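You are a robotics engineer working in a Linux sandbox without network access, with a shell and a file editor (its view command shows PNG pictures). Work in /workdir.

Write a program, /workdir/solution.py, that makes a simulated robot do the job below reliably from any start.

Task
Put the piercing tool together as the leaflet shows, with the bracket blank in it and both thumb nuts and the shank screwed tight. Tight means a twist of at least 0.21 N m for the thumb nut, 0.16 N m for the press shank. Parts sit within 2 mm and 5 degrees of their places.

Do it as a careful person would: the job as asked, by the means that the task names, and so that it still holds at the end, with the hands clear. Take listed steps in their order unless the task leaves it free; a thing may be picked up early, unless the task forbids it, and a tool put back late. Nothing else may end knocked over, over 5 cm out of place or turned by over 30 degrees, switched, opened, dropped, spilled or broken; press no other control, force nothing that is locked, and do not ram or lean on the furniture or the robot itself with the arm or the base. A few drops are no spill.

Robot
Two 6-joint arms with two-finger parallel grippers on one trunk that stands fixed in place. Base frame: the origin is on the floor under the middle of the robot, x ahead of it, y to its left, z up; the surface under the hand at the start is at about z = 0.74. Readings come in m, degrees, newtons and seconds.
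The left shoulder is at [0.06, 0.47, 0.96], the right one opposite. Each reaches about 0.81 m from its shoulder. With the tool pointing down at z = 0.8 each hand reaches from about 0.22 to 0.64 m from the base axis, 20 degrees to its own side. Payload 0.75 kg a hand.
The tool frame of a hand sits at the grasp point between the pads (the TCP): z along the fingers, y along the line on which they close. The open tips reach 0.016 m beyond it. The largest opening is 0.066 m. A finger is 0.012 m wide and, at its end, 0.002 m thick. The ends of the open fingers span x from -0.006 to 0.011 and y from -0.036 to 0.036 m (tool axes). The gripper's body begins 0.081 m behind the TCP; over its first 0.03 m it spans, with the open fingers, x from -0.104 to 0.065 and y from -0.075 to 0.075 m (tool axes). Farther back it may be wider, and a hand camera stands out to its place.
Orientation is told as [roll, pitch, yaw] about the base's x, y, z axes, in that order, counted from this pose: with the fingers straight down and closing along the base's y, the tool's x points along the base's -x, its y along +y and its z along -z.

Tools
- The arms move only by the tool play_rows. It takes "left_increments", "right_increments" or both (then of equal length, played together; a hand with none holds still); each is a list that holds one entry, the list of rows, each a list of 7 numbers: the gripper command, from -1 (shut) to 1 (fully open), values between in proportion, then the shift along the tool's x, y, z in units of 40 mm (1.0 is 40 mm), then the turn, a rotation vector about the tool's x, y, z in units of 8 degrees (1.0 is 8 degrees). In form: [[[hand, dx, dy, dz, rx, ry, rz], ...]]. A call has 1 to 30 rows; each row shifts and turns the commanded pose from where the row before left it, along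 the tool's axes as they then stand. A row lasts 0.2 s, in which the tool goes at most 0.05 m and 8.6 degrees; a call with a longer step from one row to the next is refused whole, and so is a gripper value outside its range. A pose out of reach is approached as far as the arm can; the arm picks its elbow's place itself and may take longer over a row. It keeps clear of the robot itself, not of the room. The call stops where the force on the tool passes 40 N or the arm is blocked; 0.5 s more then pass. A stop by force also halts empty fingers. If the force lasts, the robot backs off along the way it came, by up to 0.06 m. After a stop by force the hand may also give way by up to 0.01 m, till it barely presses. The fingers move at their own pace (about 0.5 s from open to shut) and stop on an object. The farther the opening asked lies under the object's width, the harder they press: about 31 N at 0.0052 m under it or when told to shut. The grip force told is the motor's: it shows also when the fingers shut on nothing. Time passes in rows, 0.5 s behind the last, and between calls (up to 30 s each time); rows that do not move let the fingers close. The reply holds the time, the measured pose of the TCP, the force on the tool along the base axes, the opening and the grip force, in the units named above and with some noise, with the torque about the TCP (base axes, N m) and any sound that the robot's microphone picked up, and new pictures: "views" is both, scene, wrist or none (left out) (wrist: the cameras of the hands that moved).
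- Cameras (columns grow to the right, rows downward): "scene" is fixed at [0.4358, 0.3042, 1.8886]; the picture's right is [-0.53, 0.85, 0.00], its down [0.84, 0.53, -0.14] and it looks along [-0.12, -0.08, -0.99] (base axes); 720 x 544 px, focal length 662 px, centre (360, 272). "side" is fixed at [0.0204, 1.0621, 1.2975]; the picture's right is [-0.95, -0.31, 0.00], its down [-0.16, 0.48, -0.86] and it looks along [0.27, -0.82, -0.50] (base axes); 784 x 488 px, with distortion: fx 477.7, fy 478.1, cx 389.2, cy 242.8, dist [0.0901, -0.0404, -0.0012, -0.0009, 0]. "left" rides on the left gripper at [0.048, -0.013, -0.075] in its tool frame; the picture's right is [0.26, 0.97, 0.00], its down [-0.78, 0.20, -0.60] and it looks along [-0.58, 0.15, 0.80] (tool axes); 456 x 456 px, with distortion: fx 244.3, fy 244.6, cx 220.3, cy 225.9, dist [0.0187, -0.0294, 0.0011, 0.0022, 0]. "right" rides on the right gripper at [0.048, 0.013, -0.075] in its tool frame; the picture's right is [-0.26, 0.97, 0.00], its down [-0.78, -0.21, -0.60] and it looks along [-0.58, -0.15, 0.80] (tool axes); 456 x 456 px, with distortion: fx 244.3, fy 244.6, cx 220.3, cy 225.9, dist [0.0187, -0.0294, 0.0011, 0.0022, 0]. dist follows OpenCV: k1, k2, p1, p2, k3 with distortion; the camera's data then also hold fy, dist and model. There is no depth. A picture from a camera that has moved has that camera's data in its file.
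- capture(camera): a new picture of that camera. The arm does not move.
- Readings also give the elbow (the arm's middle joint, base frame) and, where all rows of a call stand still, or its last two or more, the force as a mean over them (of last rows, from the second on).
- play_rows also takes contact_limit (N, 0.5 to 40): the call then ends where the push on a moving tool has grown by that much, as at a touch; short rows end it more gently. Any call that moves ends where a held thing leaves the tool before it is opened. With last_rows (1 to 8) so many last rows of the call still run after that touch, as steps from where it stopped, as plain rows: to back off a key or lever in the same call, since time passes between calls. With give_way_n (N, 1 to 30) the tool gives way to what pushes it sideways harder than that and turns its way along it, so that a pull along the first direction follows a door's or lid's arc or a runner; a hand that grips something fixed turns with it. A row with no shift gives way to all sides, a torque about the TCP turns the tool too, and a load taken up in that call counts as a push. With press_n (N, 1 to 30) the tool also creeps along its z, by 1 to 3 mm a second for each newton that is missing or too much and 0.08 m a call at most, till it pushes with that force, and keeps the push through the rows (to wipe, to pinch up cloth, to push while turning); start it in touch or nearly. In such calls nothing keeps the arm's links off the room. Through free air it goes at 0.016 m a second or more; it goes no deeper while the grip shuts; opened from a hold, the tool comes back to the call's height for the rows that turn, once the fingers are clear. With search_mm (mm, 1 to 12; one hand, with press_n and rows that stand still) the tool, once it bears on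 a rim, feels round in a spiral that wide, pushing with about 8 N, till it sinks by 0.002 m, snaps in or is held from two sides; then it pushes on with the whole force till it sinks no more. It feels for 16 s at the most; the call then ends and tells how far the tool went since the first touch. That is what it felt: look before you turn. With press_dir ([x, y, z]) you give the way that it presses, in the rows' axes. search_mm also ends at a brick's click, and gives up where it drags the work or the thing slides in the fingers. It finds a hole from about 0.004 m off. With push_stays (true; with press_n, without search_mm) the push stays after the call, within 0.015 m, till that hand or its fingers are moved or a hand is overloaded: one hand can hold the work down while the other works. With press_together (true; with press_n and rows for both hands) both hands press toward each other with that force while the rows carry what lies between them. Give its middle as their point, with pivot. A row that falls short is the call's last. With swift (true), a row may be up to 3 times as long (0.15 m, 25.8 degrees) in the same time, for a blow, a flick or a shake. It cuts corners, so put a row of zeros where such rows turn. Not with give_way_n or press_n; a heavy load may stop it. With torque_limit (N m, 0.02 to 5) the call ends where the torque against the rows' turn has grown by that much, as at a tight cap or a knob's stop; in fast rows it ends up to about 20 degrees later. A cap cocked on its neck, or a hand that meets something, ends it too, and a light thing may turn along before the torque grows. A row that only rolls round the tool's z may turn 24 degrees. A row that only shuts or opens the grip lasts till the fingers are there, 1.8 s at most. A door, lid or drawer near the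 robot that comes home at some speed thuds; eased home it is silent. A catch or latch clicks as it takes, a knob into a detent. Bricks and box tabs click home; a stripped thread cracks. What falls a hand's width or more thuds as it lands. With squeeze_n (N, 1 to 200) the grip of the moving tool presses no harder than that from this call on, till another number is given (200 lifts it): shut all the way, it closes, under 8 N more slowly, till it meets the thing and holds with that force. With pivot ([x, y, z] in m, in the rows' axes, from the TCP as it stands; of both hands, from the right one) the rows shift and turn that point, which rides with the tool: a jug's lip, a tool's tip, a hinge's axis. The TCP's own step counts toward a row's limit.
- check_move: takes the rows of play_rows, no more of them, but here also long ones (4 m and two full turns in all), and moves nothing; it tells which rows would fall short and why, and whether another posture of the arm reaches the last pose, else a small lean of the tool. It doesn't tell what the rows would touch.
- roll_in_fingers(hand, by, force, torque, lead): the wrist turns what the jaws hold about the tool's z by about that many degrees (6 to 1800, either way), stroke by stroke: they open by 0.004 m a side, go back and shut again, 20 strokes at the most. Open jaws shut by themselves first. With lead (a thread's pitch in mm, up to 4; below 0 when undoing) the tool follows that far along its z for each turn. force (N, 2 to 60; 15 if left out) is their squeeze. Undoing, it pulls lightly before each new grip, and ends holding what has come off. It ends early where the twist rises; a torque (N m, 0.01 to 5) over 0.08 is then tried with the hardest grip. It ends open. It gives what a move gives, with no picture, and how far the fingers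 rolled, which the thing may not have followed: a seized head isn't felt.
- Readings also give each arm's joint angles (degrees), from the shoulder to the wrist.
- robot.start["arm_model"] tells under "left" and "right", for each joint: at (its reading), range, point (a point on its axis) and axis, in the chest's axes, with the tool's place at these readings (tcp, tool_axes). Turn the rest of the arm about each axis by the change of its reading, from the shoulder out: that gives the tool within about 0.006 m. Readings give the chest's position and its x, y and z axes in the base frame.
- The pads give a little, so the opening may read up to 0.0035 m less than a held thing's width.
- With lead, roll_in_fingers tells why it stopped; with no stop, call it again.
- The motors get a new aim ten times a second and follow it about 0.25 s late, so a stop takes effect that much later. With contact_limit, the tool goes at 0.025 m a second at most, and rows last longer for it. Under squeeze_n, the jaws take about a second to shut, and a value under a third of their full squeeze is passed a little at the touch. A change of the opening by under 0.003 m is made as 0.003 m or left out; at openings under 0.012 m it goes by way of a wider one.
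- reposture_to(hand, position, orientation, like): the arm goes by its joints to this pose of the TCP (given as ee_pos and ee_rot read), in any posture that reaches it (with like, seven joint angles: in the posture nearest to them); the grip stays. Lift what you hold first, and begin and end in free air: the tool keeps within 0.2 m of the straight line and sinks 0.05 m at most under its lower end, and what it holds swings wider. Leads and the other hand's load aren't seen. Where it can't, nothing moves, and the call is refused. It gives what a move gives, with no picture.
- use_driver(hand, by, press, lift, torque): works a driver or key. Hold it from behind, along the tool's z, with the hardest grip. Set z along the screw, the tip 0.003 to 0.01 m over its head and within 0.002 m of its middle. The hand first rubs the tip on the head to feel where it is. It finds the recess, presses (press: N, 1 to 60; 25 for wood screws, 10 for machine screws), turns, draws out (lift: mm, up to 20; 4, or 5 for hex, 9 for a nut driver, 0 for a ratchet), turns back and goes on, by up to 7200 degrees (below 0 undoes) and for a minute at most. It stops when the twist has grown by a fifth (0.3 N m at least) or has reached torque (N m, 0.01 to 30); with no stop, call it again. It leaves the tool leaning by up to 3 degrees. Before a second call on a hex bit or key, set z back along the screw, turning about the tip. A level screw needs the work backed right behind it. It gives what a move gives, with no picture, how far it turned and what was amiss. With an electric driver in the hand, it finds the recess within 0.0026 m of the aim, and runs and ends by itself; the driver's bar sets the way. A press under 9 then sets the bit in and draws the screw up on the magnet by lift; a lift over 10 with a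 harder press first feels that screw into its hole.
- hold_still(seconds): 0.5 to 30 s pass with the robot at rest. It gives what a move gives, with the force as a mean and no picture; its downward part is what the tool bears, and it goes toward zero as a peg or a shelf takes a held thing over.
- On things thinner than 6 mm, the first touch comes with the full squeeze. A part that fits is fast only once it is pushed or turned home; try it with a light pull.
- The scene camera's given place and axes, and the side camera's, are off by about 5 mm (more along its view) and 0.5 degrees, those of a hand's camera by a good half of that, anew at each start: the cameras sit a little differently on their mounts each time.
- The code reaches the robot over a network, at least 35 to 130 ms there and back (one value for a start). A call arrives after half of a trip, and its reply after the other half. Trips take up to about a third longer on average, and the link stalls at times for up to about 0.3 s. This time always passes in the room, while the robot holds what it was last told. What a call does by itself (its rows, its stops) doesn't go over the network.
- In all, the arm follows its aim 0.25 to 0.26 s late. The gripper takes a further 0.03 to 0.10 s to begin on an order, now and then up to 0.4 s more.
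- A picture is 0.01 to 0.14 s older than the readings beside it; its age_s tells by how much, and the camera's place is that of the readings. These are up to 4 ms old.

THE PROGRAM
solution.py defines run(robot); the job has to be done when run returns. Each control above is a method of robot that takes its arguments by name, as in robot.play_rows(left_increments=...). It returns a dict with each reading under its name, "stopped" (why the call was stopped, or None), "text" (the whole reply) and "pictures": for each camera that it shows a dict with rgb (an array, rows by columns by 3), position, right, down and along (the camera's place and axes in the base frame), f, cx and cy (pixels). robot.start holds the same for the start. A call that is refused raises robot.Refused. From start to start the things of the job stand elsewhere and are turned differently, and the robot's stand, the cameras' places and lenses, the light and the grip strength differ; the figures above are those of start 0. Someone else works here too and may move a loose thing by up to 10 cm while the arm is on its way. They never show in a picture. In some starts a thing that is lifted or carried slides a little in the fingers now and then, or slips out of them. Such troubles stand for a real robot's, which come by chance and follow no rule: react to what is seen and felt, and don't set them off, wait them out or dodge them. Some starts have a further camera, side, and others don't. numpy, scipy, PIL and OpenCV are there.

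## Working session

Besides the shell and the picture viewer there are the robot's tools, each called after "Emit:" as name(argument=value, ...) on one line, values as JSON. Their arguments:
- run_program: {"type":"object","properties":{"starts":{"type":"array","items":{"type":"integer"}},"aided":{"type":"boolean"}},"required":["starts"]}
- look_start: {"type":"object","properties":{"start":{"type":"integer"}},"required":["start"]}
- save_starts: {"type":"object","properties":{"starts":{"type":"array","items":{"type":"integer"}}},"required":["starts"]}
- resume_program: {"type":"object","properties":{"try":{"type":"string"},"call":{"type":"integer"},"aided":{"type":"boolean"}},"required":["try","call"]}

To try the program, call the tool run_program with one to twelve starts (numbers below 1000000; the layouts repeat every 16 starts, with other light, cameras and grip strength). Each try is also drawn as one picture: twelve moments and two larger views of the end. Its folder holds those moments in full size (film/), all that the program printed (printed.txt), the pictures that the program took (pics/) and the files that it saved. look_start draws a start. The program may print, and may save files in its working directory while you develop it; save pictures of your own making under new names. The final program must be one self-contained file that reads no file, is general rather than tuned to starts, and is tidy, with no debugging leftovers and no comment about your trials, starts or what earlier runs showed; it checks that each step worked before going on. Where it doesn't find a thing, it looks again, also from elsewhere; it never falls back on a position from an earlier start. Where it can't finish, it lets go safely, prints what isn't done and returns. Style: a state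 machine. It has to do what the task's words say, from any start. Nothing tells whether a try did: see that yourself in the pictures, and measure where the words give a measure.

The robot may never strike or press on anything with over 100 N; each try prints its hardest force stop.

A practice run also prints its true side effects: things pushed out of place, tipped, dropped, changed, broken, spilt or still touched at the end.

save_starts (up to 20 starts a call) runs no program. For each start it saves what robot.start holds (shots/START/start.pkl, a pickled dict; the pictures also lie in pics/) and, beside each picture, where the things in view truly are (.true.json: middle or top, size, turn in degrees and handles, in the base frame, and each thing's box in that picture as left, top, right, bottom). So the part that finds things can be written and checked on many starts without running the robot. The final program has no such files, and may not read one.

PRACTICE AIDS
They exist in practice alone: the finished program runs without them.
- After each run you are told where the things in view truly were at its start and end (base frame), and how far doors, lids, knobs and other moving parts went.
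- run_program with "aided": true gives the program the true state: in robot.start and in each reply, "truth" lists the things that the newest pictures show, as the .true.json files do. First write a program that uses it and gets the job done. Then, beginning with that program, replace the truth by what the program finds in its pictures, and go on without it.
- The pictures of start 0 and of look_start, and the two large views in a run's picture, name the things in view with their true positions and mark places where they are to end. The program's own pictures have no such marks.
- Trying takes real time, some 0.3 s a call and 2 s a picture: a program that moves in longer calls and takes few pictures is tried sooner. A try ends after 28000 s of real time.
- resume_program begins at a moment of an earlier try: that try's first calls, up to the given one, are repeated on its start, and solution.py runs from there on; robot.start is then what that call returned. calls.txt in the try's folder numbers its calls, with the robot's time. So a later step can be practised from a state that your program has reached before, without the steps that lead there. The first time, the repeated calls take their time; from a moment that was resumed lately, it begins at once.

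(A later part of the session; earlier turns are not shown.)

```bash
cd /workdir && cat src/s60_bench.py src/s70_moves.py
```

```text
# ------------------------------------------------------------------ what is on the table

WALL = Shape(500).box(0, 100, -1500, 1500, 0, 1500)
PLAINLY_SEEN = 0.66  # of an outline
WORK_AREA = ((MAP_POINTS[..., 0] > 0.19) & (MAP_POINTS[..., 0] < 0.74) & (MAP_POINTS[..., 1] > -0.44)
             & (MAP_POINTS[..., 1] < 0.72))


class Thing(Frame):
    def __init__(self, room, kind, rest, place, shift, turn):
        super().__init__(room, np.eye(4), np.zeros((6, 6)))
        self.kind = kind
        self.lay(room, rest, place, shift, turn)

    def lay(self, room, rest, place, shift, turn):
        """It rests on the table, within about shift (mm) and turn (degrees) of the place."""
        T = rest.at(*place)
        spread = spread_of(np.array([shift, shift, 0.15]), np.array([0.05, 0.05, turn if rest.period else 0]))
        self.put(room, T, carried_spread(lever(T[:3, 3] - [*place[:2], TABLE]), spread))
        self.rest, self.examined = rest, False

    @property
    def place(self):
        return self.rest.place_of(self.pose)

    @property
    def middle(self):
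        return carry(self.pose, self.kind.shape.middle)

    def doubt(self, other):
        """The standard deviation of its position relative to another frame."""
        return np.sqrt(np.trace(carried_spread(self.seen_from(other)[1][:3], self.belief.spread)))


def guesses_about(thing):
    """The kinds, rests and places that a thing on the table may truly have."""
    for kind in KINDS[3:]:
        if kind.colour == thing.kind.colour and 0.45 < kind.shape.radius / thing.kind.shape.radius < 2.2:
            stride = 30 * DEG if kind.shape.radius < 40 * MM else np.pi
            for rest in kind.rests:
                for yaw in thing.place[2] + (wrapped(np.arange(0, rest.period - DEG, stride), rest.period) if rest.period else np.zeros(1)):
                    yield kind, rest, (*(thing.middle - carry(rest.at(0, 0, yaw), kind.shape.middle))[:2], yaw)


class View:
    """A picture with the camera that took it; it holds as long as that camera stays where it is."""

    def __init__(self, bench, camera, picture):
        self.bench, self.belief, self.camera, self.picture = bench, bench.belief, camera, picture
        self.hand = camera.parent if isinstance(camera.parent, Hand) else None
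        self.fingers = [(finger_shape(self.hand.opening), self.hand.pose, 1.5 * MM)] if self.hand else []

    def _hiding(self, bodies):
        def hidden(points):
            found = np.zeros(len(points), bool)
            for shape, T, margin in bodies:
                change = inverse(T) @ camera
                ahead = np.nonzero(~found)[0]
                found[ahead] = shape.hides(carry(change, points[ahead]), change[:3, 3], margin)
            return found

        camera = self.camera.pose
        return hidden

    def _in_front_of(self, thing):
        """The bodies that may hide a part of the thing."""
        eye, bodies = self.camera.pose[:3, 3], self.fingers + self.bench.robot_bodies(self.hand)
        ray = thing.middle - eye
        for other in self.bench.things:
            way = other.middle - eye
            apart = length(way - ray * np.clip(way @ ray / (ray @ ray), 0, 1))
            if other is not thing and apart < other.kind.shape.radius + thing.kind.shape.radius:
                bodies.append((other.kind.shape, other.pose, -0.7 * MM))
        return bodies

    def fit(self, thing, jump=0, stand_in_for=None):
        """The thing's outline, sought as far away as it is in doubt or may have jumped (in its parent's axes)."""
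        expected, rows = thing.seen_from(self.camera)
        turned = axes_change(self.camera.pose[:3, :3].T @ thing.parent.pose[:3, :3])
        spread = carried_spread(rows, self.belief.spread) + thing.kind.roughness
        wide = spread + carried_spread(turned, jump + np.zeros((6, 6)))
        outline = fit_outline(self.picture, thing.kind.shape, expected, wide, self._hiding(self._in_front_of(stand_in_for or thing)))
        if outline:
            outline.jumped = self._evidence(outline, wide) - self._evidence(outline, spread) > 4
        return outline

    @staticmethod
    def _evidence(outline, spread):
        mix = np.eye(6) + spread @ outline.information
        return 0.5 * (outline.pull @ np.linalg.solve(mix, spread @ outline.pull) - np.linalg.slogdet(mix)[1])

    def _accept(self, frame, outline, roughness):
        blur = np.linalg.inv(np.eye(6) + outline.information @ roughness)
        self.belief.update(frame.seen_from(self.camera)[1], blur @ outline.information, blur @ outline.pull)

    def observe(self, thing, jump=0, least_share=0.0):
        """Improves the belief by this sight of the thing: True if it was seen, False if missed, None if out of view."""
        outline, least_share = self.fit(thing, jump), max(least_share, thing.kind.least_share)
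        if outline is None:
            return None
        if outline.share < least_share:
            return False
        if outline.jumped:
            unmoved = self.fit(thing)
            if unmoved and unmoved.share >= least_share and unmoved.explained > outline.explained - 8:
                outline = unmoved
            else:
                thing.loosen(jump)
        self._accept(thing, outline, thing.kind.roughness)
        return True

    def observe_fingers(self):
        """Learns how the camera sits on the hand."""
        fingers, roughness = Frame(self.hand, np.eye(4), np.zeros((6, 6))), spread_of(0.15, 0.1)
        expected, rows = fingers.seen_from(self.camera)
        outline = fit_outline(self.picture, self.fingers[0][0], expected,
                              carried_spread(rows, self.belief.spread) + roughness, self._hiding([]))
        if outline and outline.share > 0.5:
            self._accept(fingers, outline, roughness)
        self.belief.remove(fingers)


class Bench:
    """All that the program knows: the hands, the things and the bare parts of the table."""

    def __init__(self, robot):
        self.robot, self.belief = robot, Belief()
        self.room = Room(self.belief)
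        self.hands = [Hand(robot, side, self.belief) for side in SIDES]
        self.scene_camera = Frame(self.room, Picture(robot.start["pictures"]["scene"]).told_pose, spread_of(6, 0.5))
        self.cameras = [(camera, camera.local, self.belief.spread_of(camera)) for camera in [self.scene_camera] + [hand.camera for hand in self.hands]]
        self.things = []
        self.clear_map()

    def clear_map(self):
        """Drops what was believed about the table's top and the loose things on it."""
        for thing in self.loose():
            self.forget(thing)
        self.top = np.zeros(MAP_SIZE, bool)
        self.unseen = WORK_AREA.copy()
        self.strange = np.zeros(MAP_SIZE, bool)

    def start_afresh(self):
        """Drops all that was believed about the things and about the errors of arms and cameras."""
        for thing in list(self.things):
            self.forget(thing)
        for hand in self.hands:
            hand.unlearn()
        for camera, mount, spread in self.cameras:
            camera.put(camera.parent, mount, spread)
        self.clear_map()

    def first(self, kind):
        return next((thing for thing in self.things if thing.kind is kind), None)

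    def fitted(self, kind):
        base = self.first(BASE)
        return base if kind is BASE else next(thing for thing in self.things if thing.kind is kind and thing.parent is base)

    def seat_of(self, step):
        base = self.first(BASE)
        host = next((thing for thing in self.things if thing.kind is step.host and thing.parent is base), None)
        return host.pose @ step.seat if host else base.pose @ step.place

    def loose(self):
        return [thing for thing in self.things if thing.parent is self.room and thing.kind not in (BASE, LEAFLET)]

    def forget(self, thing):
        self.things.remove(thing)
        self.belief.remove(thing)

    def robot_bodies(self, but=None):
        return [(TRUNK, np.eye(4), 8 * MM)] + [(arm_shape(hand.side, hand.true_joints), np.eye(4), 8 * MM)
                                               for hand in self.hands if hand is not but]

    def obstacles(self, but=None, steps=()):
        """What a hand has to keep clear of, now or when those steps are done too."""
        widths = self.top.sum(1)
        far_edge = MAP_POINTS[widths > widths.max() / 3, 0, 0].max(initial=0.66) - 8 * MM
        bodies = [(TRUNK, np.eye(4), 0.0), (WALL, pose(p=(far_edge, 0, 0)), 0.0)]
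        bodies += [(step.kind.shape, self.first(BASE).pose @ step.place, 0.0) for step in steps]
        for thing in self.things:
            if thing is not but and not isinstance(thing.parent, Hand):
                margin = 10 * MM if thing.kind is LEAFLET else 2 * MM if thing in self.loose() else 0.0
                bodies.append((thing.kind.shape, thing.pose, margin))
        return Obstacles(bodies)

    def note_touch(self, thing, host, gap):
        """The held thing is felt to rest on the host, though it was believed to be gap over it."""
        information = np.array([[1 / (0.5 * MM) ** 2]])
        self.belief.update(thing.seen_from(host)[1][2:3], information, -gap * information[0])

    def look(self, hand):
        return View(self, hand.camera, hand.capture())

    def look_from_above(self):
        return View(self, self.scene_camera, Picture(self.robot.capture(camera="scene")["pictures"]["scene"]))

    def survey(self, view):
        """Forgets the loose things that are seen to be gone and notes what else the view shows on the table."""
        if not self.first(BASE):  # what was taken for loose things may be bits of it
            for thing in self.loose():
                self.forget(thing)
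        loose = self.loose()
        screens = self.robot_bodies(view.hand) + [(shape, T, 12 * MM) for shape, T, _ in view.fingers]
        screens += [(thing.kind.shape, thing.pose, 14 * MM if thing.kind is LEAFLET else 4 * MM)
                    for thing in self.things if thing not in loose]
        table = TableView(view.picture, view.camera.pose, screens)
        free = table.known.copy()
        for thing in loose:
            shape, reach = thing.kind.shape, 4 * MM + 2 * thing.doubt(view.camera)
            if table.shows(shape, thing.pose) and table.bare(shape, thing.pose, reach):
                self.forget(thing)
            else:
                free &= ~table.silhouette(shape, thing.pose, reach)
        once = [kind for kind in (BASE, LEAFLET) if self.first(kind)]
        for find in table.search([kind for kind in KINDS if kind not in once], free):
            self._note(find, table, view)
            free &= ~table.silhouette(find.kind.shape, find.pose, 8 * MM)
        self.top |= table.top
        self.unseen &= ~table.in_sight
        self.strange = np.where(table.known, free & (table.matter > 0.5), self.strange)

    def _note(self, find, table, view):
        kind, (x, y, yaw) = find.kind, find.place
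        if kind in TWINS:
            kind = TOP_PLATE if table.lightness(kind.shape, find.pose) > 0.18 else PUNCH_PLATE
        if kind is BASE:
            yaw = wrapped(yaw + 90 * DEG, np.pi) - 90 * DEG
        turn = np.clip(2.5 * MM / kind.shape.radius / DEG, 2, 7)
        thing = Thing(self.room, kind, kind.rests[find.kind.rests.index(find.rest)], (x, y, yaw), 3.5, turn)
        self.things.append(thing)
        if kind in (BASE, LEAFLET):  # these are found while the cameras' errors are still unknown
            shift = np.hypot(8, thing.doubt(view.camera) / MM)
            thing.lay(self.room, thing.rest, thing.place, shift, shift / 6)
            if kind is BASE and not view.observe(thing, least_share=PLAINLY_SEEN):
                self.forget(thing)

    def examine(self, view, thing):
        """Tells what a loose thing is and how it rests, of all that is alike from afar; returns whether it was seen there."""
        if not thing.examined:
            rivals = []
            for kind, rest, place in guesses_about(thing):
                rival = Thing(self.room, kind, rest, place, 4, 5)
                outline = view.fit(rival, stand_in_for=thing)
                self.belief.remove(rival)
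                if outline and outline.share > max(kind.least_share, 0 if rest is thing.rest else 0.5):
                    rivals.append((outline.worth, kind, rest, rest.place_of(view.camera.pose @ outline.pose)))
            if rivals:
                _, thing.kind, rest, place = max(rivals, key=lambda rival: rival[0])
                thing.lay(self.room, rest, place, 2, 3)
        thing.examined = bool(view.observe(thing, spread_of(np.array([4, 4, 0]), np.array([0, 0, 4 * (thing.rest.period > 0)]))))
        return thing.examined


# ------------------------------------------------------------------ moving a hand

class Trouble(Exception):
    """Something did not go as it should."""


class Route:
    """Finds a way for a hand and what it holds through free air: straight up, across and straight down."""
    ROOMY = 22 * MM

    def __init__(self, bench, hand):
        self.hand, self.obstacles = hand, bench.obstacles()
        self.points = hand_points(hand.side, hand.opening)[0]
        if hand.held:
            self.points = np.vstack([self.points, carry(hand.held.local, part_points(hand.held.kind.shape))])

    def gaps(self, tools):
        """How far the hand stays from the known things, and from the height of things that may have been moved."""
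        points = carry_all(tools, self.points)
        gaps = np.minimum(self.obstacles.gaps(points), points[..., 2] - TABLE - 20 * MM).min(1)
        return np.minimum(gaps, room_by_trunk(self.hand.side, tools) + 8 * MM)

    def _column(self, T, extra):
        """The joints from T straight up till there is room, and extra beyond that, as far as the arm reaches."""
        tools = np.array([raised(T, height) for height in np.arange(0, 0.3, 0.01)])
        joints = joints_for(self.hand.side, tools)
        within_reach = np.append(np.isfinite(strain(joints[1:])), False).argmin()
        roomy = np.append(self.gaps(tools) >= self.ROOMY, True).argmax()
        return joints[:min(within_reach, roomy + int(extra / 0.01)) + 1]

    def rise(self):
        """Takes the hand straight up till there is room; returns whether it got there."""
        hand, column = self.hand, self._column(self.hand.pose, 0)
        if len(column) > 1:
            hand.follow([q - hand.joint_errors(q) for q in column[1:]], 10 * MM)
        return miss(hand, tool_at(hand.side, column[-1]))[2] < 14 * MM

    def _across(self, first, last, pull):
        """From first to last by way of postures that are drawn in towards the shoulder by that share."""
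        drawn_in = [q + pull * np.array([0, -5 * DEG - q[1], 100 * DEG - q[2], -q[3], 80 * DEG - q[4], 0]) for q in (first, last)]
        corners = [first, *drawn_in, last]
        return np.vstack([first] + [np.linspace(a, b, int(np.abs(b - a).max() / (2 * DEG)) + 2)[1:] for a, b in zip(corners, corners[1:])])

    def to(self, T):
        """The readings along the best way to the tool pose T."""
        hand, best = self.hand, (np.inf, None)
        utmost = np.clip(joints_for(hand.side, T), LOWEST_JOINTS - 2 * DEG, HIGHEST_JOINTS + 2 * DEG)
        if length(between(tool_at(hand.side, utmost), T)[:3]) > 3 * MM:
            raise Trouble("the " + hand.side + " hand cannot reach there")
        for extra in (0, 0.04, 0.1):
            up, down = self._column(hand.pose, extra), self._column(T, extra)[::-1]
            up[0] = hand.true_joints
            for pull in (0, 0.2, 0.5, 1):
                across = self._across(up[-1], down[0], pull)
                tools = np.array([tool_at(hand.side, q) for q in across])
                gaps, way = self.gaps(tools), np.linalg.norm(np.diff(tools[:, :3, 3], axis=0), axis=1)
                cost = 0.01 * (len(up) + len(down)) + (way + 0.002) @ (1 + 60 * np.clip(1 - gaps[1:] / self.ROOMY, 0, 1) ** 2)
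                if cost < best[0] and gaps.min() >= min(11 * MM, gaps[0], gaps[-1]) - 3 * MM:
                    best = cost, np.vstack([up, across, down])
        if best[1] is None:
            raise Trouble("no free way for the " + hand.side + " hand")
        return np.array([q - hand.joint_errors(q) for q in best[1][1:-1]] + [hand.reading_at(T)])


def travel(bench, hand, T):
    stopped = hand.follow(Route(bench, hand).to(T))
    if stopped:
        raise Trouble(stopped)


def glide(hand, T, pace=15 * MM):
    stopped = hand.follow(hand.line_to(T, hand.business_end), pace)
    if stopped:
        raise Trouble(stopped)


def miss(hand, T):
    """How far the hand's business end is from where it would be with the tool at T."""
    return carry(T, hand.business_end) - carry(hand.pose, hand.business_end)


def settle(hand, T, tolerance, slack=1.5 * MM, tries=5):
    """Goes to T again until the hand is within the tolerance sideways and within the slack of its height."""
    for _ in range(tries):
        off = miss(hand, T)
        if length(off[:2]) < tolerance and abs(off[2]) < slack and length(between(hand.pose, T)[3:]) < 1.5 * DEG:
            return True
        glide(hand, T)
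    return False


def lower(hand, T, stride, push):
    """Goes down to T in strides, unless something holds the hand up with about that push; returns the way left."""
    bias, lag = hand.bias, push * hand.softness()
    due = left = -miss(hand, T)[2]
    while left > 0.9 * MM and left - due < lag:
        due = max(due - stride, min(due - 1.5 * MM, 0), left - lag - stride / 2)
        glide(hand, raised(T, due), stride / 2.5)
        hand.bias, left = bias, -miss(hand, T)[2]
    return left


def comes_up(hand, pull):
    """Whether the hand rises with what it holds under about that pull."""
    bias, start = hand.bias, hand.pose
    for height in np.arange(2 * MM, pull * hand.softness() + 3.6 * MM, 1.5 * MM):
        glide(hand, raised(start, height))
        hand.bias = bias
        if hand.pose[2, 3] - start[2, 3] > 2.5 * MM:
            return True
    hand.relax()
    return False


def drag_nearer(bench, hand, limit):
    """Draws the held part along the table, by the freest way, to where its load on the shoulder is within the limit."""
    route, inward, rivals = Route(bench, hand), (SHOULDER[hand.side] - hand.pose[:3, 3]) * [1, 1, 0], []
    for turn in np.arange(-60, 61, 15) * DEG:
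        way = rot_z(turn) @ inward / length(inward)
        tools = np.array([shifted(hand.pose, distance * way) for distance in np.arange(0, 0.15, 0.005)])
        count = np.append(shoulder_load(joints_for(hand.side, tools[:-1]), hand.payload) < limit, True).argmax() + 1
        gap = route.obstacles.gaps(carry_all(tools[count // 3:count], route.points)).min()
        rivals.append((min(gap, 12 * MM) - count * 0.2 * MM, tools[count - 1]))
    hand.payload = 0.5 * hand.held.kind.weight
    glide(hand, max(rivals, key=lambda rival: rival[0])[1], 6 * MM)
    hand.hold(hand.held)


def way_into_the_open(bench, hand, thing):
    """The shift along the table that gives the thing most room, and that it and the hand on it are free to make."""
    obstacles, rivals = bench.obstacles(but=thing), []
    part, fingers = carry(thing.pose, part_points(thing.kind.shape)), carry(hand.pose, hand_points(hand.side, hand.opening)[0])
    for turn in np.arange(0, 360, 20) * DEG:
        way = rot_z(turn) @ [35 * MM, 0, 0]
        tool, shifts = shifted(hand.pose, way)[None], np.linspace(0.2, 1, 5)[:, None, None] * way
        gaps = obstacles.gaps(part + shifts)
        tightest = np.minimum(np.minimum(gaps.min(1), obstacles.gaps(fingers + shifts).min(1)), 3 * MM)
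        on_table = bench.top[tuple(np.round((thing.middle + 1.7 * way)[:2] / CELL - MAP_CORNER / CELL).astype(int))]
        room = gaps[-1].mean() + gaps[-1].min() + 2 * tightest.sum() + min(room_by_trunk(hand.side, tool)[0], FAR_ENOUGH)
        rivals.append((room + on_table - 2 * MM * posture_costs(hand.side, tool, LOOK_RISE)[0], way))
    return max(rivals, key=lambda rival: rival[0])[1]


def room_to_turn(bench, hand, tool_at_angle, thing):
    """The angles between which the open hand may turn to and fro round the thing without touching anything."""
    tools = np.array([tool_at_angle(angle) for angle in np.arange(-34, 35) * 10 * DEG])
    q = joints_for(hand.side, tools)
    q = q - hand.joint_errors(q[34])
    free = free_to_turn(hand.side, tools, q, bench.obstacles(but=thing), thing.kind.grip.to_take,
                        min(32 * DEG, q[34, 2] - 3 * DEG), max(LIFTING_LIMIT, shoulder_load(q[34], 0) + 0.1))
    return -10 * DEG * np.append(free[33::-1], False).argmin(), 10 * DEG * np.append(free[35:], False).argmin()


def likeliest_hole(misses):
    """Where to aim next, as a shift from the believed seat, when the part has met the rim at those shifts."""
    grid = np.arange(-3, 3.01, 0.25) * MM
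    shifts = np.stack(np.meshgrid(grid, grid, [0]), -1).reshape(-1, 3)
    chance = (1 + (shifts ** 2).sum(1) / (1.2 * MM) ** 2) ** -2
    for missed in misses:
        chance *= 1 - 0.7 * np.exp(-((shifts - missed)[:, :2] ** 2).sum(1) / (0.8 * MM) ** 2)
    return shifts[chance.argmax()]


def park(bench, hand, outward=90 * DEG):
    """Folds the arm and swings it so far out to its own side."""
    R = rot_z(outward if hand.side == "left" else -outward)
    T = pose(R @ TOOL_DOWN, SHOULDER[hand.side] + R @ [0.25, 0, 0.08])
    if length(miss(hand, T)) > 40 * MM:
        travel(bench, hand, T)
    if not hand.aim_known:
        hand.reset_aim()


def viewpoint(bench, hand, point, distance, shunned, slant):
    """A tool pose, unlike the shunned ones, from which the camera sees the point past the fingers at about that slant."""
    mount = hand.camera.local
    sight = mount[:3, :3] @ [0, -0.37, 0.93]
    tools, costs = [], []
    for yaw in np.arange(0, 360, 15) * DEG:
        for pitch in np.array([-45, -30, -15, 0, 15, 30]) * DEG:
            R = rot_z(yaw) @ rot_y(pitch) @ TOOL_DOWN
            for stretch in (1, 1.25, 1.5):
                tools.append(pose(R, point - R @ (mount[:3, 3] + stretch * distance * sight)))
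                costs.append(3 * (stretch - 1) + 2 * (1 + 3 * slant) * (np.arccos(-(R @ sight)[2]) - slant) ** 2)
    tools = np.array(tools)
    costs = costs + posture_costs(hand.side, tools, 10 * MM)
    for other in shunned:
        costs += 4 * np.exp(2 * (np.einsum("nij,ij->n", tools[:, :3, :3], other[:3, :3]) - 3))
    possible = np.nonzero(np.isfinite(costs))[0]
    if len(possible):
        possible = possible[Route(bench, hand).gaps(tools[possible]) > 20 * MM]
    return tools[possible[costs[possible].argmin()]] if len(possible) else None
```

```bash
cd /workdir && cat src/s65_plan.py src/s27_kinds.py src/s55_clear.py
```

```text
# ------------------------------------------------------------------ planning how a part gets to its seat

LOOK_RISE, HOVER = 45 * MM, 8 * MM
COST_OF_A_STOP, STEEPEST = 4.0, 56 * DEG


def spins(kind, upright):
    """The turns about its own axis that leave a part as it is, and its y axis level."""
    angles = np.arange(0, 360, 15) if kind.round and upright else [0] if kind.period > np.pi else [0, 180]
    return np.array([pose(rot_z(angle * DEG)) for angle in angles])


def skewed(tools, point, angle):
    """The tool poses, turned about the vertical through that point of theirs."""
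    turned = pose(rot_z(angle)) @ tools
    turned[..., :3, 3] += (tools - turned)[..., :3, :] @ [*point, 1]
    return turned


def posture_costs(side, tools, rise, payload=0.0):
    """What it costs the arm to be at the tool poses and to rise from there."""
    q = joints_for(side, tools)
    cost = strain(q) + strain(joints_for(side, raised(tools, rise)))
    cost += 3 * np.clip(shoulder_load(q, payload) - LIFTING_LIMIT + 0.7, 0, None) ** 2
    slant = np.arccos(np.clip(-tools[..., 2, 2], -1, 1))
    cost += (slant / (32 * DEG)) ** 2 + (np.maximum(slant - STEEPEST, 0) / (1.5 * DEG)) ** 2
    return np.where(slant > STEEPEST + 8 * DEG, np.inf, cost)


def holding_costs(side, tools, rise, payload, obstacles, opening, least=0.5 * MM):
    cost = posture_costs(side, tools, rise, payload)
    possible = np.isfinite(cost)
    if possible.any():
        cost[possible] += obstacles.crowding(side, opening, tools[possible], least)
    return cost


def aiming_costs(side, tools):
    """An arm that is stretched out is unsteady, and a camera that looks flat misjudges how far away things are."""
    bend = joints_for(side, tools)[..., 2] - ELBOW_STRAIGHT
    steepness = np.maximum(-tools[..., 2, :3] @ [-0.5, 0, 0.87], 0.3)
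    return 0.25 / np.sin(np.clip(bend, 5 * DEG, 90 * DEG)) ** 2 + 0.5 * (1 / steepness ** 2 - 1)


def free_to_turn(side, tools, q, obstacles, opening, least_bend=32 * DEG, most_load=LIFTING_LIMIT):
    """Whether the open hand may pass through each of a round of tool poses, with the joints q, as it turns a screw."""
    points = hand_points(side, opening)[0]
    free = np.minimum(q - LOWEST_JOINTS, HIGHEST_JOINTS - q).min(-1) > 3 * DEG
    free &= (np.abs(q - np.roll(q, 1, -2)).max(-1) < np.pi) & (q[..., 2] > least_bend) & (shoulder_load(q, 0) < most_load)
    if free.any():
        free[free] = obstacles.gaps(carry_all(tools[free], points[points[:, 2] < 0]), 12 * MM).min(1) > 6 * MM
    return free


class Leg:
    """One carry: the hand takes the part, turned by spin, at a grasp of the grip; to its seat, or to a stop (rest, place) on the table."""

    def __init__(self, thing, hand, spin, skew, grip, grasp, stop, cost):
        self.thing, self.hand, self.spin, self.skew, self.grip, self.grasp = thing, hand, spin, skew, grip, grasp
        self.stop, self.cost = stop, cost
        self.origin = thing.rest, thing.place

    @property
    def tool(self):
        """The tool's pose on the part where that lies."""
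        return skewed(self.thing.pose @ self.spin @ self.grasp, self.grip.pad, self.skew)

    @property
    def pivoted(self):
        """Whether the part has turned so far in the fingers that it needs a new grip."""
        return length(between(self.thing.local @ self.grasp, np.eye(4))[3:]) > 12 * DEG

    @property
    def hold(self):
        """The tool's pose on the part when that rests on the table, which lays a pivoted part flat again."""
        return self.grasp if self.pivoted else inverse(self.thing.local)


class Planner:
    """Finds the cheapest way of a loose part to a step's seat, if need be with stops on the table for a new grip.

    The earlier steps are those that are still to be done before this one. A hold is a hand with one grasp.
    """

    def __init__(self, bench, thing, step, failures=(), earlier=()):
        self.bench, self.thing, self.step, self.kind, self.failures = bench, thing, step, thing.kind, failures
        self.obstacles = bench.obstacles(thing)
        self.later_obstacles = bench.obstacles(thing, earlier) if earlier else self.obstacles

    def table_costs(self, side, tools, grip, obstacles=None):
        return holding_costs(side, tools, LOOK_RISE, self.kind.weight, obstacles or self.obstacles, grip.to_take)

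    def _spins(self, rest):
        return spins(self.kind, rest.period == 0)

    def _for_each_hold(self, costs_of, grips=None):
        return np.concatenate([costs_of(side, grip) for side in SIDES for grip in grips or self.kind.grips])

    def seat_costs(self, side, grip, grasps, least_gap=1 * MM):
        """For each grasp and each turn of the part on its seat."""
        step = self.step
        tools = raised(self.bench.seat_of(step) @ spins(self.kind, True) @ grasps[:, None], step.drop)
        rise = step.entry + HOVER - step.drop
        cost = holding_costs(side, tools, rise, self.kind.weight, self.later_obstacles, grip.to_let_go, least_gap)
        entering, possible = raised(tools, step.entry - step.drop), np.isfinite(cost)
        cost += aiming_costs(side, entering)
        if self.kind is BUSH and possible.any():  # a post stands between the shut fingers
            cost[possible] += self.later_obstacles.crowding(side, grip.width, entering[possible], least_gap)
        along_base = tools[..., :3, 0] @ self.bench.first(BASE).pose[:3, 0]
        if self.kind is BUSH:  # the camera belongs over the die's block, which only the fingers' steeper flank clears
            cost[along_base * step.seat[0, 3] > 0] = np.inf
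            cost += (tilt_of(tools) / (12 * DEG)) ** 2
        elif self.kind.round:  # looking along the base, the camera cannot tell how far along it the hand is
            cost += 1.5 * along_base ** 2
        if step.torque:
            q = joints_for(side, tools)
            free = free_to_turn(side, raised(tools, 3.5 * MM - step.drop), q, self.later_obstacles, grip.to_take)
            ahead, behind = (np.cumprod([np.roll(free, way * k, 1) for k in range(1, 9)], 0).sum(0) for way in (1, -1))
            cost += 12 / (1 + ahead) + 60 / (2 + ahead + behind) - 4.6  # short strokes are slow; a short first one may miss the thread
            cost += 4 * (tilt_of(tools) > 1 * DEG) + (q[..., 5] + np.pi) / (2 * np.pi)
        return cost + (tilt_of(tools) / (32 * DEG)) ** 2

    def _ways_to_take(self):
        """The part's spins as it lies, each also with the hand askew, which the shutting fingers then set right."""
        skews = (0, 14 * DEG, -14 * DEG) if self.thing.rest.period and self.kind.weight < 2 else (0,)
        return [(spin, skew) for skew in skews for spin in self._spins(self.thing.rest)]

    def _taking_costs(self, obstacles, grips=None):
        """For each hold and each way to take the part."""
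        def costs_of(side, grip):
            tools = np.stack([skewed(self.thing.pose @ spin @ grip.tools, grip.pad, skew) for spin, skew in ways], 1)
            costs = self.table_costs(side, tools, grip, obstacles) + 3 * (grip is not self.kind.grip)
            costs += [4 * bool(skew) for _, skew in ways]
            for failed in self.failures:
                alike = np.einsum("...ij,ij->...", tools[..., :3, :3], failed[:3, :3]) > 1 + 2 * np.cos(20 * DEG)
                costs += 1.5 * (alike & (np.linalg.norm(tools[..., :3, 3] - failed[:3, 3], axis=-1) < 40 * MM))
            return costs

        ways = self._ways_to_take()
        return self._for_each_hold(costs_of, grips)

    def _stops(self):
        """The rests and places where the part has room on bare table, and what each costs."""
        clear = cv2.erode((self.bench.top & ~self.bench.unseen).astype(np.uint8), disc(24 * MM)) > 0
        strange = cv2.morphologyEx(self.bench.strange.astype(np.uint8), cv2.MORPH_OPEN, disc(4 * MM))
        clear &= cv2.dilate(strange, disc(14 * MM)) == 0
        spots = [(x, y) for x in np.arange(0.215, 0.56, 0.022) for y in np.arange(-0.2, 0.46, 0.022)]
        stops, costs = [], []
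        for rest in [rest for rest in self.kind.rests if np.isfinite(rest.toll)]:
            places = [(x, y, yaw) for x, y in spots for yaw in np.arange(0, rest.period + 1e-9, rest.period / 12 or 1)[:12]]
            points = carry_all(np.array([rest.at(*place) for place in places]), part_points(self.kind.shape)[::2])
            cells = np.round((points[..., :2] - MAP_CORNER) / CELL).astype(int)
            on_table = np.nonzero(clear[cells[..., 0], cells[..., 1]].all(1))[0]
            gaps = self.obstacles.gaps(points[on_table]).min(1) if len(on_table) else []
            for k, gap in zip(on_table, gaps):
                if gap > 6 * MM:
                    stops.append((rest, places[k]))
                    failed = sum(length(tool[:2, 3] - places[k][:2]) < 50 * MM for tool in self.failures)
                    by_trunk = max(0.0, 0.29 - places[k][0]) / 0.04
                    costs.append(COST_OF_A_STOP + rest.toll + 1.5 * (1 - gap / FAR_ENOUGH) ** 2 + by_trunk + failed)
        return stops, np.array(costs)

    def _holds_at(self, stops, costs_of):
        """What each hold costs at each of the stops, which have one rest."""
        poses = np.array([rest.at(*place) for rest, place in stops])[:, None] @ self._spins(stops[0][0])
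        return self._for_each_hold(lambda side, grip: costs_of(side, poses @ grip.tools[:, None, None], grip).min(2)).T

    def _by_way_of_stops(self, taking, seating, at_once):
        """The costs of finishing from each hold, and the first stop on the best way; None where that goes at once to the seat."""
        stops, stop_costs = self._stops()
        if not stops:
            return at_once, None
        groups = [[stop for stop in stops if stop[0] is rest] for rest in self.kind.rests]
        holds = np.vstack([self._holds_at(group, lambda side, tools, _: posture_costs(side, tools, LOOK_RISE, self.kind.weight))
                           for group in groups if group])
        checked = set()
        while True:
            finishing, choices = seating, []
            for straight in (seating, at_once):
                leaving = holds + finishing
                through = holds + (leaving.min(1) + stop_costs)[:, None]
                choices.append((np.where(through.min(0) < straight, through.argmin(0), -1), leaving))
                finishing = np.minimum(straight, through.min(0))
            hold, way = (taking + finishing).argmin(), []
            for first_stops, leaving in reversed(choices):
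                if first_stops[hold] < 0:
                    break
                way.append(first_stops[hold])
                hold = leaving[way[-1]].argmin()
            if checked.issuperset(way) or np.isinf((taking + finishing).min()):
                return finishing, stops[way[0]] if way else None
            for k in set(way) - checked:
                holds[k] = self._holds_at([stops[k]], functools.partial(self.table_costs, obstacles=self.later_obstacles))[0]
                checked.add(k)

    def way_out(self, leg):
        """A stop that is cheap to reach for the part in the hand; if there is none, the place where it was taken."""
        stops, costs = self._stops()
        for k, (rest, place) in enumerate(stops):
            costs[k] += posture_costs(leg.hand.side, rest.at(*place) @ self._spins(rest) @ leg.hold, LOOK_RISE, self.kind.weight).min()
        for k in np.argsort(costs)[:200]:
            if np.isfinite(self.stop_pose(leg, stops[k])[0]):
                return stops[k]
        return leg.origin

    def stop_pose(self, leg, stop):
        """What it costs to set down the held part at a stop, and the part's pose there."""
        rest, place = stop
        poses = rest.at(*place) @ self._spins(rest)
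        costs = self.table_costs(leg.hand.side, raised(poses @ leg.hold, 3 * MM), leg.grip)
        return costs.min(), poses[costs.argmin()]

    def _cheapest_leg(self, by_way, finishing, stop, grips):
        costs = by_way.min(1) + finishing
        best = costs.argmin()
        if np.isinf(costs[best]):
            return None
        hand, grip, grasp = [(hand, grip, grasp) for hand in self.bench.hands for grip in grips for grasp in grip.tools][best]
        return Leg(self.thing, hand, *self._ways_to_take()[by_way[best].argmin()], grip, grasp, stop, costs[best])

    def _first_leg(self, by_way, early):
        seating = self._for_each_hold(lambda side, grip: self.seat_costs(side, grip, grip.tools).min(1) if grip.fits
                                      else np.full(len(grip.tools), np.inf))
        taking, finishing, stop = by_way.min(1), seating + (np.inf if early else 0), None
        if (taking + finishing).min() > taking.min() + seating.min() + COST_OF_A_STOP:
            finishing, stop = self._by_way_of_stops(taking, seating, finishing)
        return self._cheapest_leg(by_way, finishing, stop, self.kind.grips)

    def first_leg(self):
        """The first carry of the cheapest way, else a hold by which to slide the part to a better place; None if there is neither."""
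        leg = self._first_leg(self._taking_costs(self.obstacles), False)
        if leg is None:
            grips = [self.kind.ends or Press(self.kind.shape, self.thing.rest)]
            return self._cheapest_leg(self._taking_costs(self.obstacles, grips), 100.0, None, grips)
        return leg

    def early_leg(self):
        """A carry to a stop now, if the earlier steps would bar the way to the part where it lies; else None."""
        later = self._taking_costs(self.later_obstacles)
        if later.min() < 2.5:
            return None
        now = self._taking_costs(self.obstacles)
        if later.min() <= now.min() + 1.5:
            return None
        early, late = self._first_leg(now, True), self._first_leg(later, False)
        return early if early and (late is None or early.cost < late.cost - 1) else None


class Rest:
    """A way of resting on the table: the thing's pose there, and the turn after which it looks the same.

    The odds weigh it when things are sought; the toll is what it costs to set the thing down that way.
    """

    def __init__(self, period, R=None, shift=(0, 0, 0), odds=1.0, toll=0.0):
        self.period, self.odds, self.toll = period * DEG, odds, toll
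        self.pose = pose(R, np.array(shift) * MM)

    def at(self, x, y, yaw):
        return pose(rot_z(yaw), (x, y, TABLE)) @ self.pose

    def place_of(self, T):
        spot = T @ inverse(self.pose)
        return spot[0, 3], spot[1, 3], np.arctan2(spot[1, 0], spot[0, 0])


def lying(height, radius, period=180, odds=0.8, toll=3):
    return Rest(period, rot_y(90 * DEG), (-height / 2, 0, radius), odds, toll)


WIDEST, PAD_MIDDLE, PAD_HALF_WIDTH, TIPS = 66 * MM, 3.25 * MM, 5.15 * MM, 16.5 * MM
SLIGHT_LEANS = [0] + [way * lean for lean in (3, 6, 10, 15, 20, 26, 32, 38, 44) for way in (1, -1)]
ALL_LEANS = SLIGHT_LEANS + [way * lean for lean in (50, 56, 70, 80, 90, 100, 110) for way in (1, -1)]
SIDE_ON_LEANS = [lean for lean in ALL_LEANS if not -40 < lean < 60]  # the hand's camera sees a slender part from the side


class Grip:
    """How a part is held (mm): across y of one of the frames, so deep past the middle, the fingers nowhere below lowest.

    A grip that fits may take the part right to its seat.
    """

    def __init__(self, width, middle, depth, lowest, on_axis=False, leans=SLIGHT_LEANS, frames=(np.eye(4),), fits=True):
        self.width, self.fits = width * MM, fits
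        self.to_take, self.to_let_go = np.minimum(np.array([width + 9, max(width + 5, 23)]) * MM, WIDEST)
        self.pad = np.array([1.2 * MM if on_axis else PAD_MIDDLE, 0, TIPS - depth * MM])
        self.tools = np.array([frame @ self._tool(lean * DEG, middle * MM, lowest * MM) for frame in frames for lean in leans])

    def _tool(self, lean, middle, lowest):
        """The tool's pose when it leans so far about the line on which the fingers close."""
        R = rot_y(lean) @ TOOL_DOWN
        T = pose(R, middle * UP - R @ self.pad)
        tips = carry(T, [(PAD_MIDDLE + side * PAD_HALF_WIDTH, 0, TIPS) for side in (1, -1)])
        return raised(T, max(0.0, lowest - tips[:, 2].min()))


def frames_at(xs, yaws=(0,), rest=Rest(0)):
    """Frames for a grip: so far along x and so turned on the table, with the part at that rest."""
    return [inverse(rest.pose) @ pose(rot_z(yaw * DEG), (x * MM, 0, 0)) for x in xs for yaw in yaws]


class Press(Grip):
    """Nearly shut fingers on the top of a resting part, astride it where it lies on its round side."""

    def __init__(self, shape, rest):
        corners, lies = carry(rest.pose, shape.corners), abs(rest.pose[2, 2]) < 0.5
        top = corners[:, 2].max()
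        axis, radius = (corners[corners[:, 2] > top - 1 * MM, 0].mean(), 0, top / (1 + lies)), lies * top / 2 / MM
        frames = [inverse(rest.pose) @ pose(rot_z(yaw * DEG) @ rot_exp(np.array([roll * DEG, 0, 0])), axis)
                  for yaw in ((0, 180) if rest.period else (0,)) for roll in (0, 20, -20)]
        super().__init__(1.1 * radius, radius, 0, radius, leans=(0, 20, -20, 35, -35), frames=frames, fits=False)
        self.to_take = self.to_let_go = self.width


class Kind:
    """A kind of thing; least_share of its outline has to be seen, and its shape is right to within rough (mm).

    Its other grip is for awkward places; by its ends it can be drawn nearer.
    """

    def __init__(self, name, shape, colour, rests, grip=None, other_grip=None, ends=None, weight=0.0, least_share=0.5, rough=0.15):
        self.name, self.shape, self.colour, self.rests = name, shape, colour, rests
        self.grip, self.grips, self.ends = grip, [grip, other_grip] if other_grip else [grip], ends
        self.weight, self.least_share = weight, least_share
        self.roughness = spread_of(rough, min(2.0, 0.5 * rough * MM / shape.radius / DEG))
        self.period = rests[0].period
        self.round = self.period == 0


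LEAFLET = Kind("leaflet", leaflet_shape(), "steel", [Rest(360)], rough=5)
BASE = Kind("base", base_shape(), "steel", [Rest(180)], rough=0.2)
BLOCK = Kind("wooden block", Shape(2).box(-45, 45, -20, 20, 0, 28).circle(24, 0, 28, 4.25).circle(-24, 0, 28, 4.25),
             "orange", [Rest(180)], least_share=0.4, rough=0.6)
DIE_PLATE = Kind("die plate", die_plate_shape(), "steel", [Rest(180)], Grip(18, 22, 7, 14.5),
                 Grip(62.6, 26, 4, 19, leans=ALL_LEANS, frames=frames_at((0,), (-90, 90))), ends=Grip(43.6, 6.5, 4, 2, frames=frames_at((-52, 52))),
                 weight=7, rough=0.25)
BUSH = Kind("die bush", tube_shape(14, 7.88, 2.5), "steel", [Rest(0), lying(14, 8)], Grip(16, 10.5, 2.5, 7.7, leans=ALL_LEANS))
BLANK = Kind("bracket blank", blank_shape(), "steel", [Rest(360)], Grip(11.5, 20, 3.6, 16.3, frames=frames_at((-5,), (0, 180))),
             least_share=0.42, rough=0.2)
SPACER = Kind("brass spacer", tube_shape(20, 11, 6.5), "brass", [Rest(0), lying(20, 11)], Grip(22, 15, 4, 10, leans=ALL_LEANS))
SPRING = Kind("die spring", tube_shape(38, 11.5, 6.5), "red", [Rest(0), lying(38, 11.5)],
              Grip(23, 28, 7, 18, leans=ALL_LEANS), least_share=0.45, rough=0.3)
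PUNCH_PLATE = Kind("punch plate", plate_shape(19.85, 9.85, [(POST_X, 6.75), (PUNCH_X, 4.45)]), "steel", [Rest(180)],
                   Grip(40, 5.5, 4, 1.5), ends=Grip(40, 5.5, 4, 1.5, frames=frames_at((-88, -45, 45, 88))), weight=6.2, rough=0.25)
PUNCH_LYING, SHANK_LYING = Rest(360, rot_y(84 * DEG), (-24, 0, 3)), lying(44, 13.2, 360, odds=1, toll=0)
NUT_ON_RIM, NUT_UPTURNED = lying(14.6, 14.6, 360, toll=6), Rest(0, rot_y(180 * DEG), (0, 0, 14.6), odds=0, toll=np.inf)
PUNCH = Kind("piercing punch", punch_shape(), "steel", [Rest(0, odds=0, toll=np.inf), PUNCH_LYING], Grip(14, 43, 3, 37, leans=SIDE_ON_LEANS),
             Grip(48, 4.5, 4, 0.6, frames=frames_at((0,), (-90, 90), PUNCH_LYING), fits=False), least_share=0.33, rough=0.3)
TOP_PLATE = Kind("top plate", plate_shape(19.75, 15, [(POST_X, 6.65)]).cone(15, 4, 25, 4, rims=(False, True)), "steel", [Rest(180)],
                 Grip(40, 8, 6, 2), Grip(8, 20.5, 4, 16, leans=(-44, -32, -15, 15, 32, 44), frames=frames_at((0,), range(0, 180, 30)), fits=False),
                 weight=3.5, rough=0.25)
NUT = Kind("thumb nut", nut_shape(), "brass", [Rest(0), NUT_ON_RIM, NUT_UPTURNED], Grip(29.4, 9.5, 6, 3.5, on_axis=True),
           Grip(29.4, 5, 4.5, 0.8, leans=(-50, -44, -38, 38, 44, 50), frames=frames_at((0,), (0,), NUT_UPTURNED), fits=False), least_share=0.45)
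SHANK = Kind("press shank", shank_shape(), "steel", [Rest(0, odds=0.8), SHANK_LYING], Grip(26, 20, 8, 8, on_axis=True, leans=ALL_LEANS),
             Grip(44, 13, 6, 2, frames=frames_at((0,), (-90, 90), SHANK_LYING), fits=False), weight=1.6)
KINDS = [LEAFLET, BASE, BLOCK, DIE_PLATE, BUSH, BLANK, SPACER, SPRING, PUNCH_PLATE, PUNCH, TOP_PLATE, NUT, SHANK]
TWINS = {PUNCH_PLATE: TOP_PLATE, TOP_PLATE: PUNCH_PLATE}
HOST_PLACES = {host: pose(p=z * MM * UP) for host, z in ((BASE, 0), (DIE_PLATE, 18), (PUNCH_PLATE, 76.4), (TOP_PLATE, 86))}


class Step:
    """A part's seat on a host that is there already (mm).

    Its guide takes it entry over the seat; from drop over the seat it is let go, or screwed down to the torque.
    It comes down so far outside the seat, where something stands close by on the inside.
    """

    def __init__(self, kind, host, x, z, entry, drop=0.0, torque=None, outside=0.0):
        self.kind, self.host, self.torque = kind, host, torque
        self.seat = pose(p=np.array([x, 0, z]) * MM)
        self.place = HOST_PLACES[host] @ self.seat
        self.entry, self.drop, self.outside = entry * MM, drop * MM, np.sign(x) * outside * MM
        self.name = kind.name + ("" if x == 0 else " on the right" if x > 0 else " on the left")


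def pair(kind, host, x, z, **options):
    return [Step(kind, host, end * x, z, **options) for end in (1, -1)]


STEPS = [Step(DIE_PLATE, BASE, 0, 18, entry=6.75),
         *pair(BUSH, DIE_PLATE, PUNCH_X, 0, entry=12.2, drop=6.5, outside=5),
         Step(BLANK, DIE_PLATE, 0, 14, entry=19.15, drop=4.2),
         *pair(SPACER, BASE, POST_X, 18, entry=97.7),
         *pair(SPRING, BASE, POST_X, 38, entry=77.7),
         Step(PUNCH_PLATE, BASE, 0, 76.4, entry=39.3),
         *pair(PUNCH, PUNCH_PLATE, PUNCH_X, -28, entry=38, drop=2.5),
         Step(TOP_PLATE, BASE, 0, 86, entry=29.7),
         *pair(NUT, BASE, POST_X, 101, entry=14.7, drop=8, torque=0.21),
         Step(SHANK, TOP_PLATE, 0, 15, entry=10.3, drop=7, torque=0.16)]


# ------------------------------------------------------------------ keeping clear of things

FAR_ENOUGH = 30 * MM


def lattice(first, second, *counts):
    """Points all through the solid between two rectangles."""
    u, v, w = (grid.reshape(-1, 1) for grid in np.meshgrid(*[np.linspace(0, 1, n) for n in counts]))
    a, b, c, d = first[:, None] * (1 - w) + second[:, None] * w
    return ((a * (1 - u) + b * u) * (1 - v) + (d * (1 - u) + c * u) * v) * MM


def hand_points(side, opening):
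    """Points all over a hand in the tool's frame, and the margin that each has to keep."""
    y, camera = opening / MM / 2, -13 if side == "left" else 13
    fingers, body = [], []
    for s in (1, -1):
        knuckle = rectangle(-20, 18, s * (y + 4.9), s * (y + 25.3), -35)
        fingers.append(lattice(rectangle(-1.9, 8.4, s * y, s * (y + 2.5), 16.5), knuckle, 3, 2, 10))
        body.append(lattice(rectangle(-26, 28, s * (y + 9), s * (y + 28), -48),
                            rectangle(-28, 15, s * (y + 9), s * (y + 32), -75), 4, 2, 3))
    for (x0, x1, y0, y1, z0, z1), counts in (((-37, 30, -75, 75, -81, -81), (7, 11, 1)),
                                             ((38, 65, camera - 10, camera + 10, -68, -90), (3, 3, 2)),
                                             ((-113, -60, -22, 22, -96, -134), (4, 4, 2)),
                                             ((-38, 30, -35, 35, -110, -230), (2, 3, 5))):
        body.append(lattice(rectangle(x0, x1, y0, y1, z0), rectangle(x0, x1, y0, y1, z1), *counts))
    fingers, body = np.vstack(fingers), np.vstack(body)
    return np.vstack([fingers, body]), np.concatenate([np.zeros(len(fingers)), np.full(len(body), 3 * MM)])


def part_points(shape):
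    return np.vstack([shape.corners, shape.points[::4]])


def carry_all(poses, points):
    return (points @ poses[:, :3, :3].transpose(0, 2, 1) + poses[:, None, :3, 3]).astype(np.float32)


def room_by_trunk(side, tools):
    """How far the hand stays from where the robot holds it off its trunk, which it does as if the fingers were open."""
    points = hand_points(side, WIDEST)[0]
    ahead, above = (tools[:, axis, :3] @ points.T + tools[:, axis, 3:] - TRUNK.corners[:, axis].max() for axis in (0, 2))
    return np.hypot(np.maximum(ahead, 0), np.maximum(above, 0)).min(1) - 15 * MM


class Obstacles:
    """Solids, each continued straight down to the table: what is clear of them can be reached from above."""

    def __init__(self, bodies):
        self.groups = []
        for shape, T, margin in bodies:
            solids = []
            for corners, _ in shape.solids:
                tops = carry(T, corners)
                planes = ConvexHull(np.vstack([tops, tops * [1, 1, 0]])).equations
                solids.append((np.unique(planes.round(6), axis=0) - [0, 0, 0, margin]).astype(np.float32))
            corners = carry(T, shape.corners)
            self.groups.append(((corners.min(0) - margin) * [1, 1, 0], corners.max(0) + margin, solids))

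    def gaps(self, points, far=FAR_ENOUGH):
        """The distance of each point from the nearest solid, told up to far."""
        flat = points.reshape(-1, 3)
        gaps, least, most = np.full(len(flat), far, np.float32), flat.min(0) - far, flat.max(0) + far
        x, y, z = np.ascontiguousarray(flat.T)
        for low, high, solids in self.groups:
            if (low < most).all() and (high > least).all():
                near = np.nonzero((z < high[2] + far) & (x > low[0] - far) & (x < high[0] + far)
                                  & (y > low[1] - far) & (y < high[1] + far))[0]
                close = flat[near].T
                gaps[near] = np.min([gaps[near]] + [(planes[:, :3] @ close + planes[:, 3:]).max(0) for planes in solids], 0)
        return gaps.reshape(points.shape[:-1])

    def crowding(self, side, opening, tools, least=0.5 * MM):
        """What it costs to have the hand at each of the poses: infinity where it keeps less than the least gap."""
        points, margins = hand_points(side, opening)
        points = carry_all(tools, points)
        gaps, by_trunk = self.gaps(points, 12 * MM), room_by_trunk(side, tools)
        closeness = np.maximum(1 - (gaps - margins) / (8 * MM), 0) ** 2
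        over_table = (points[..., 2] - TABLE - 2.5 * margins).min(1)
        costs = 2 * closeness.max(1) ** 2 + 0.1 * closeness.sum(1) + 4 * np.maximum(1 - by_trunk / (12 * MM), 0) ** 2
        return np.where((gaps.min(1) < least) | (over_table < 0.3 * MM) | (by_trunk < 0), np.inf, costs)
```

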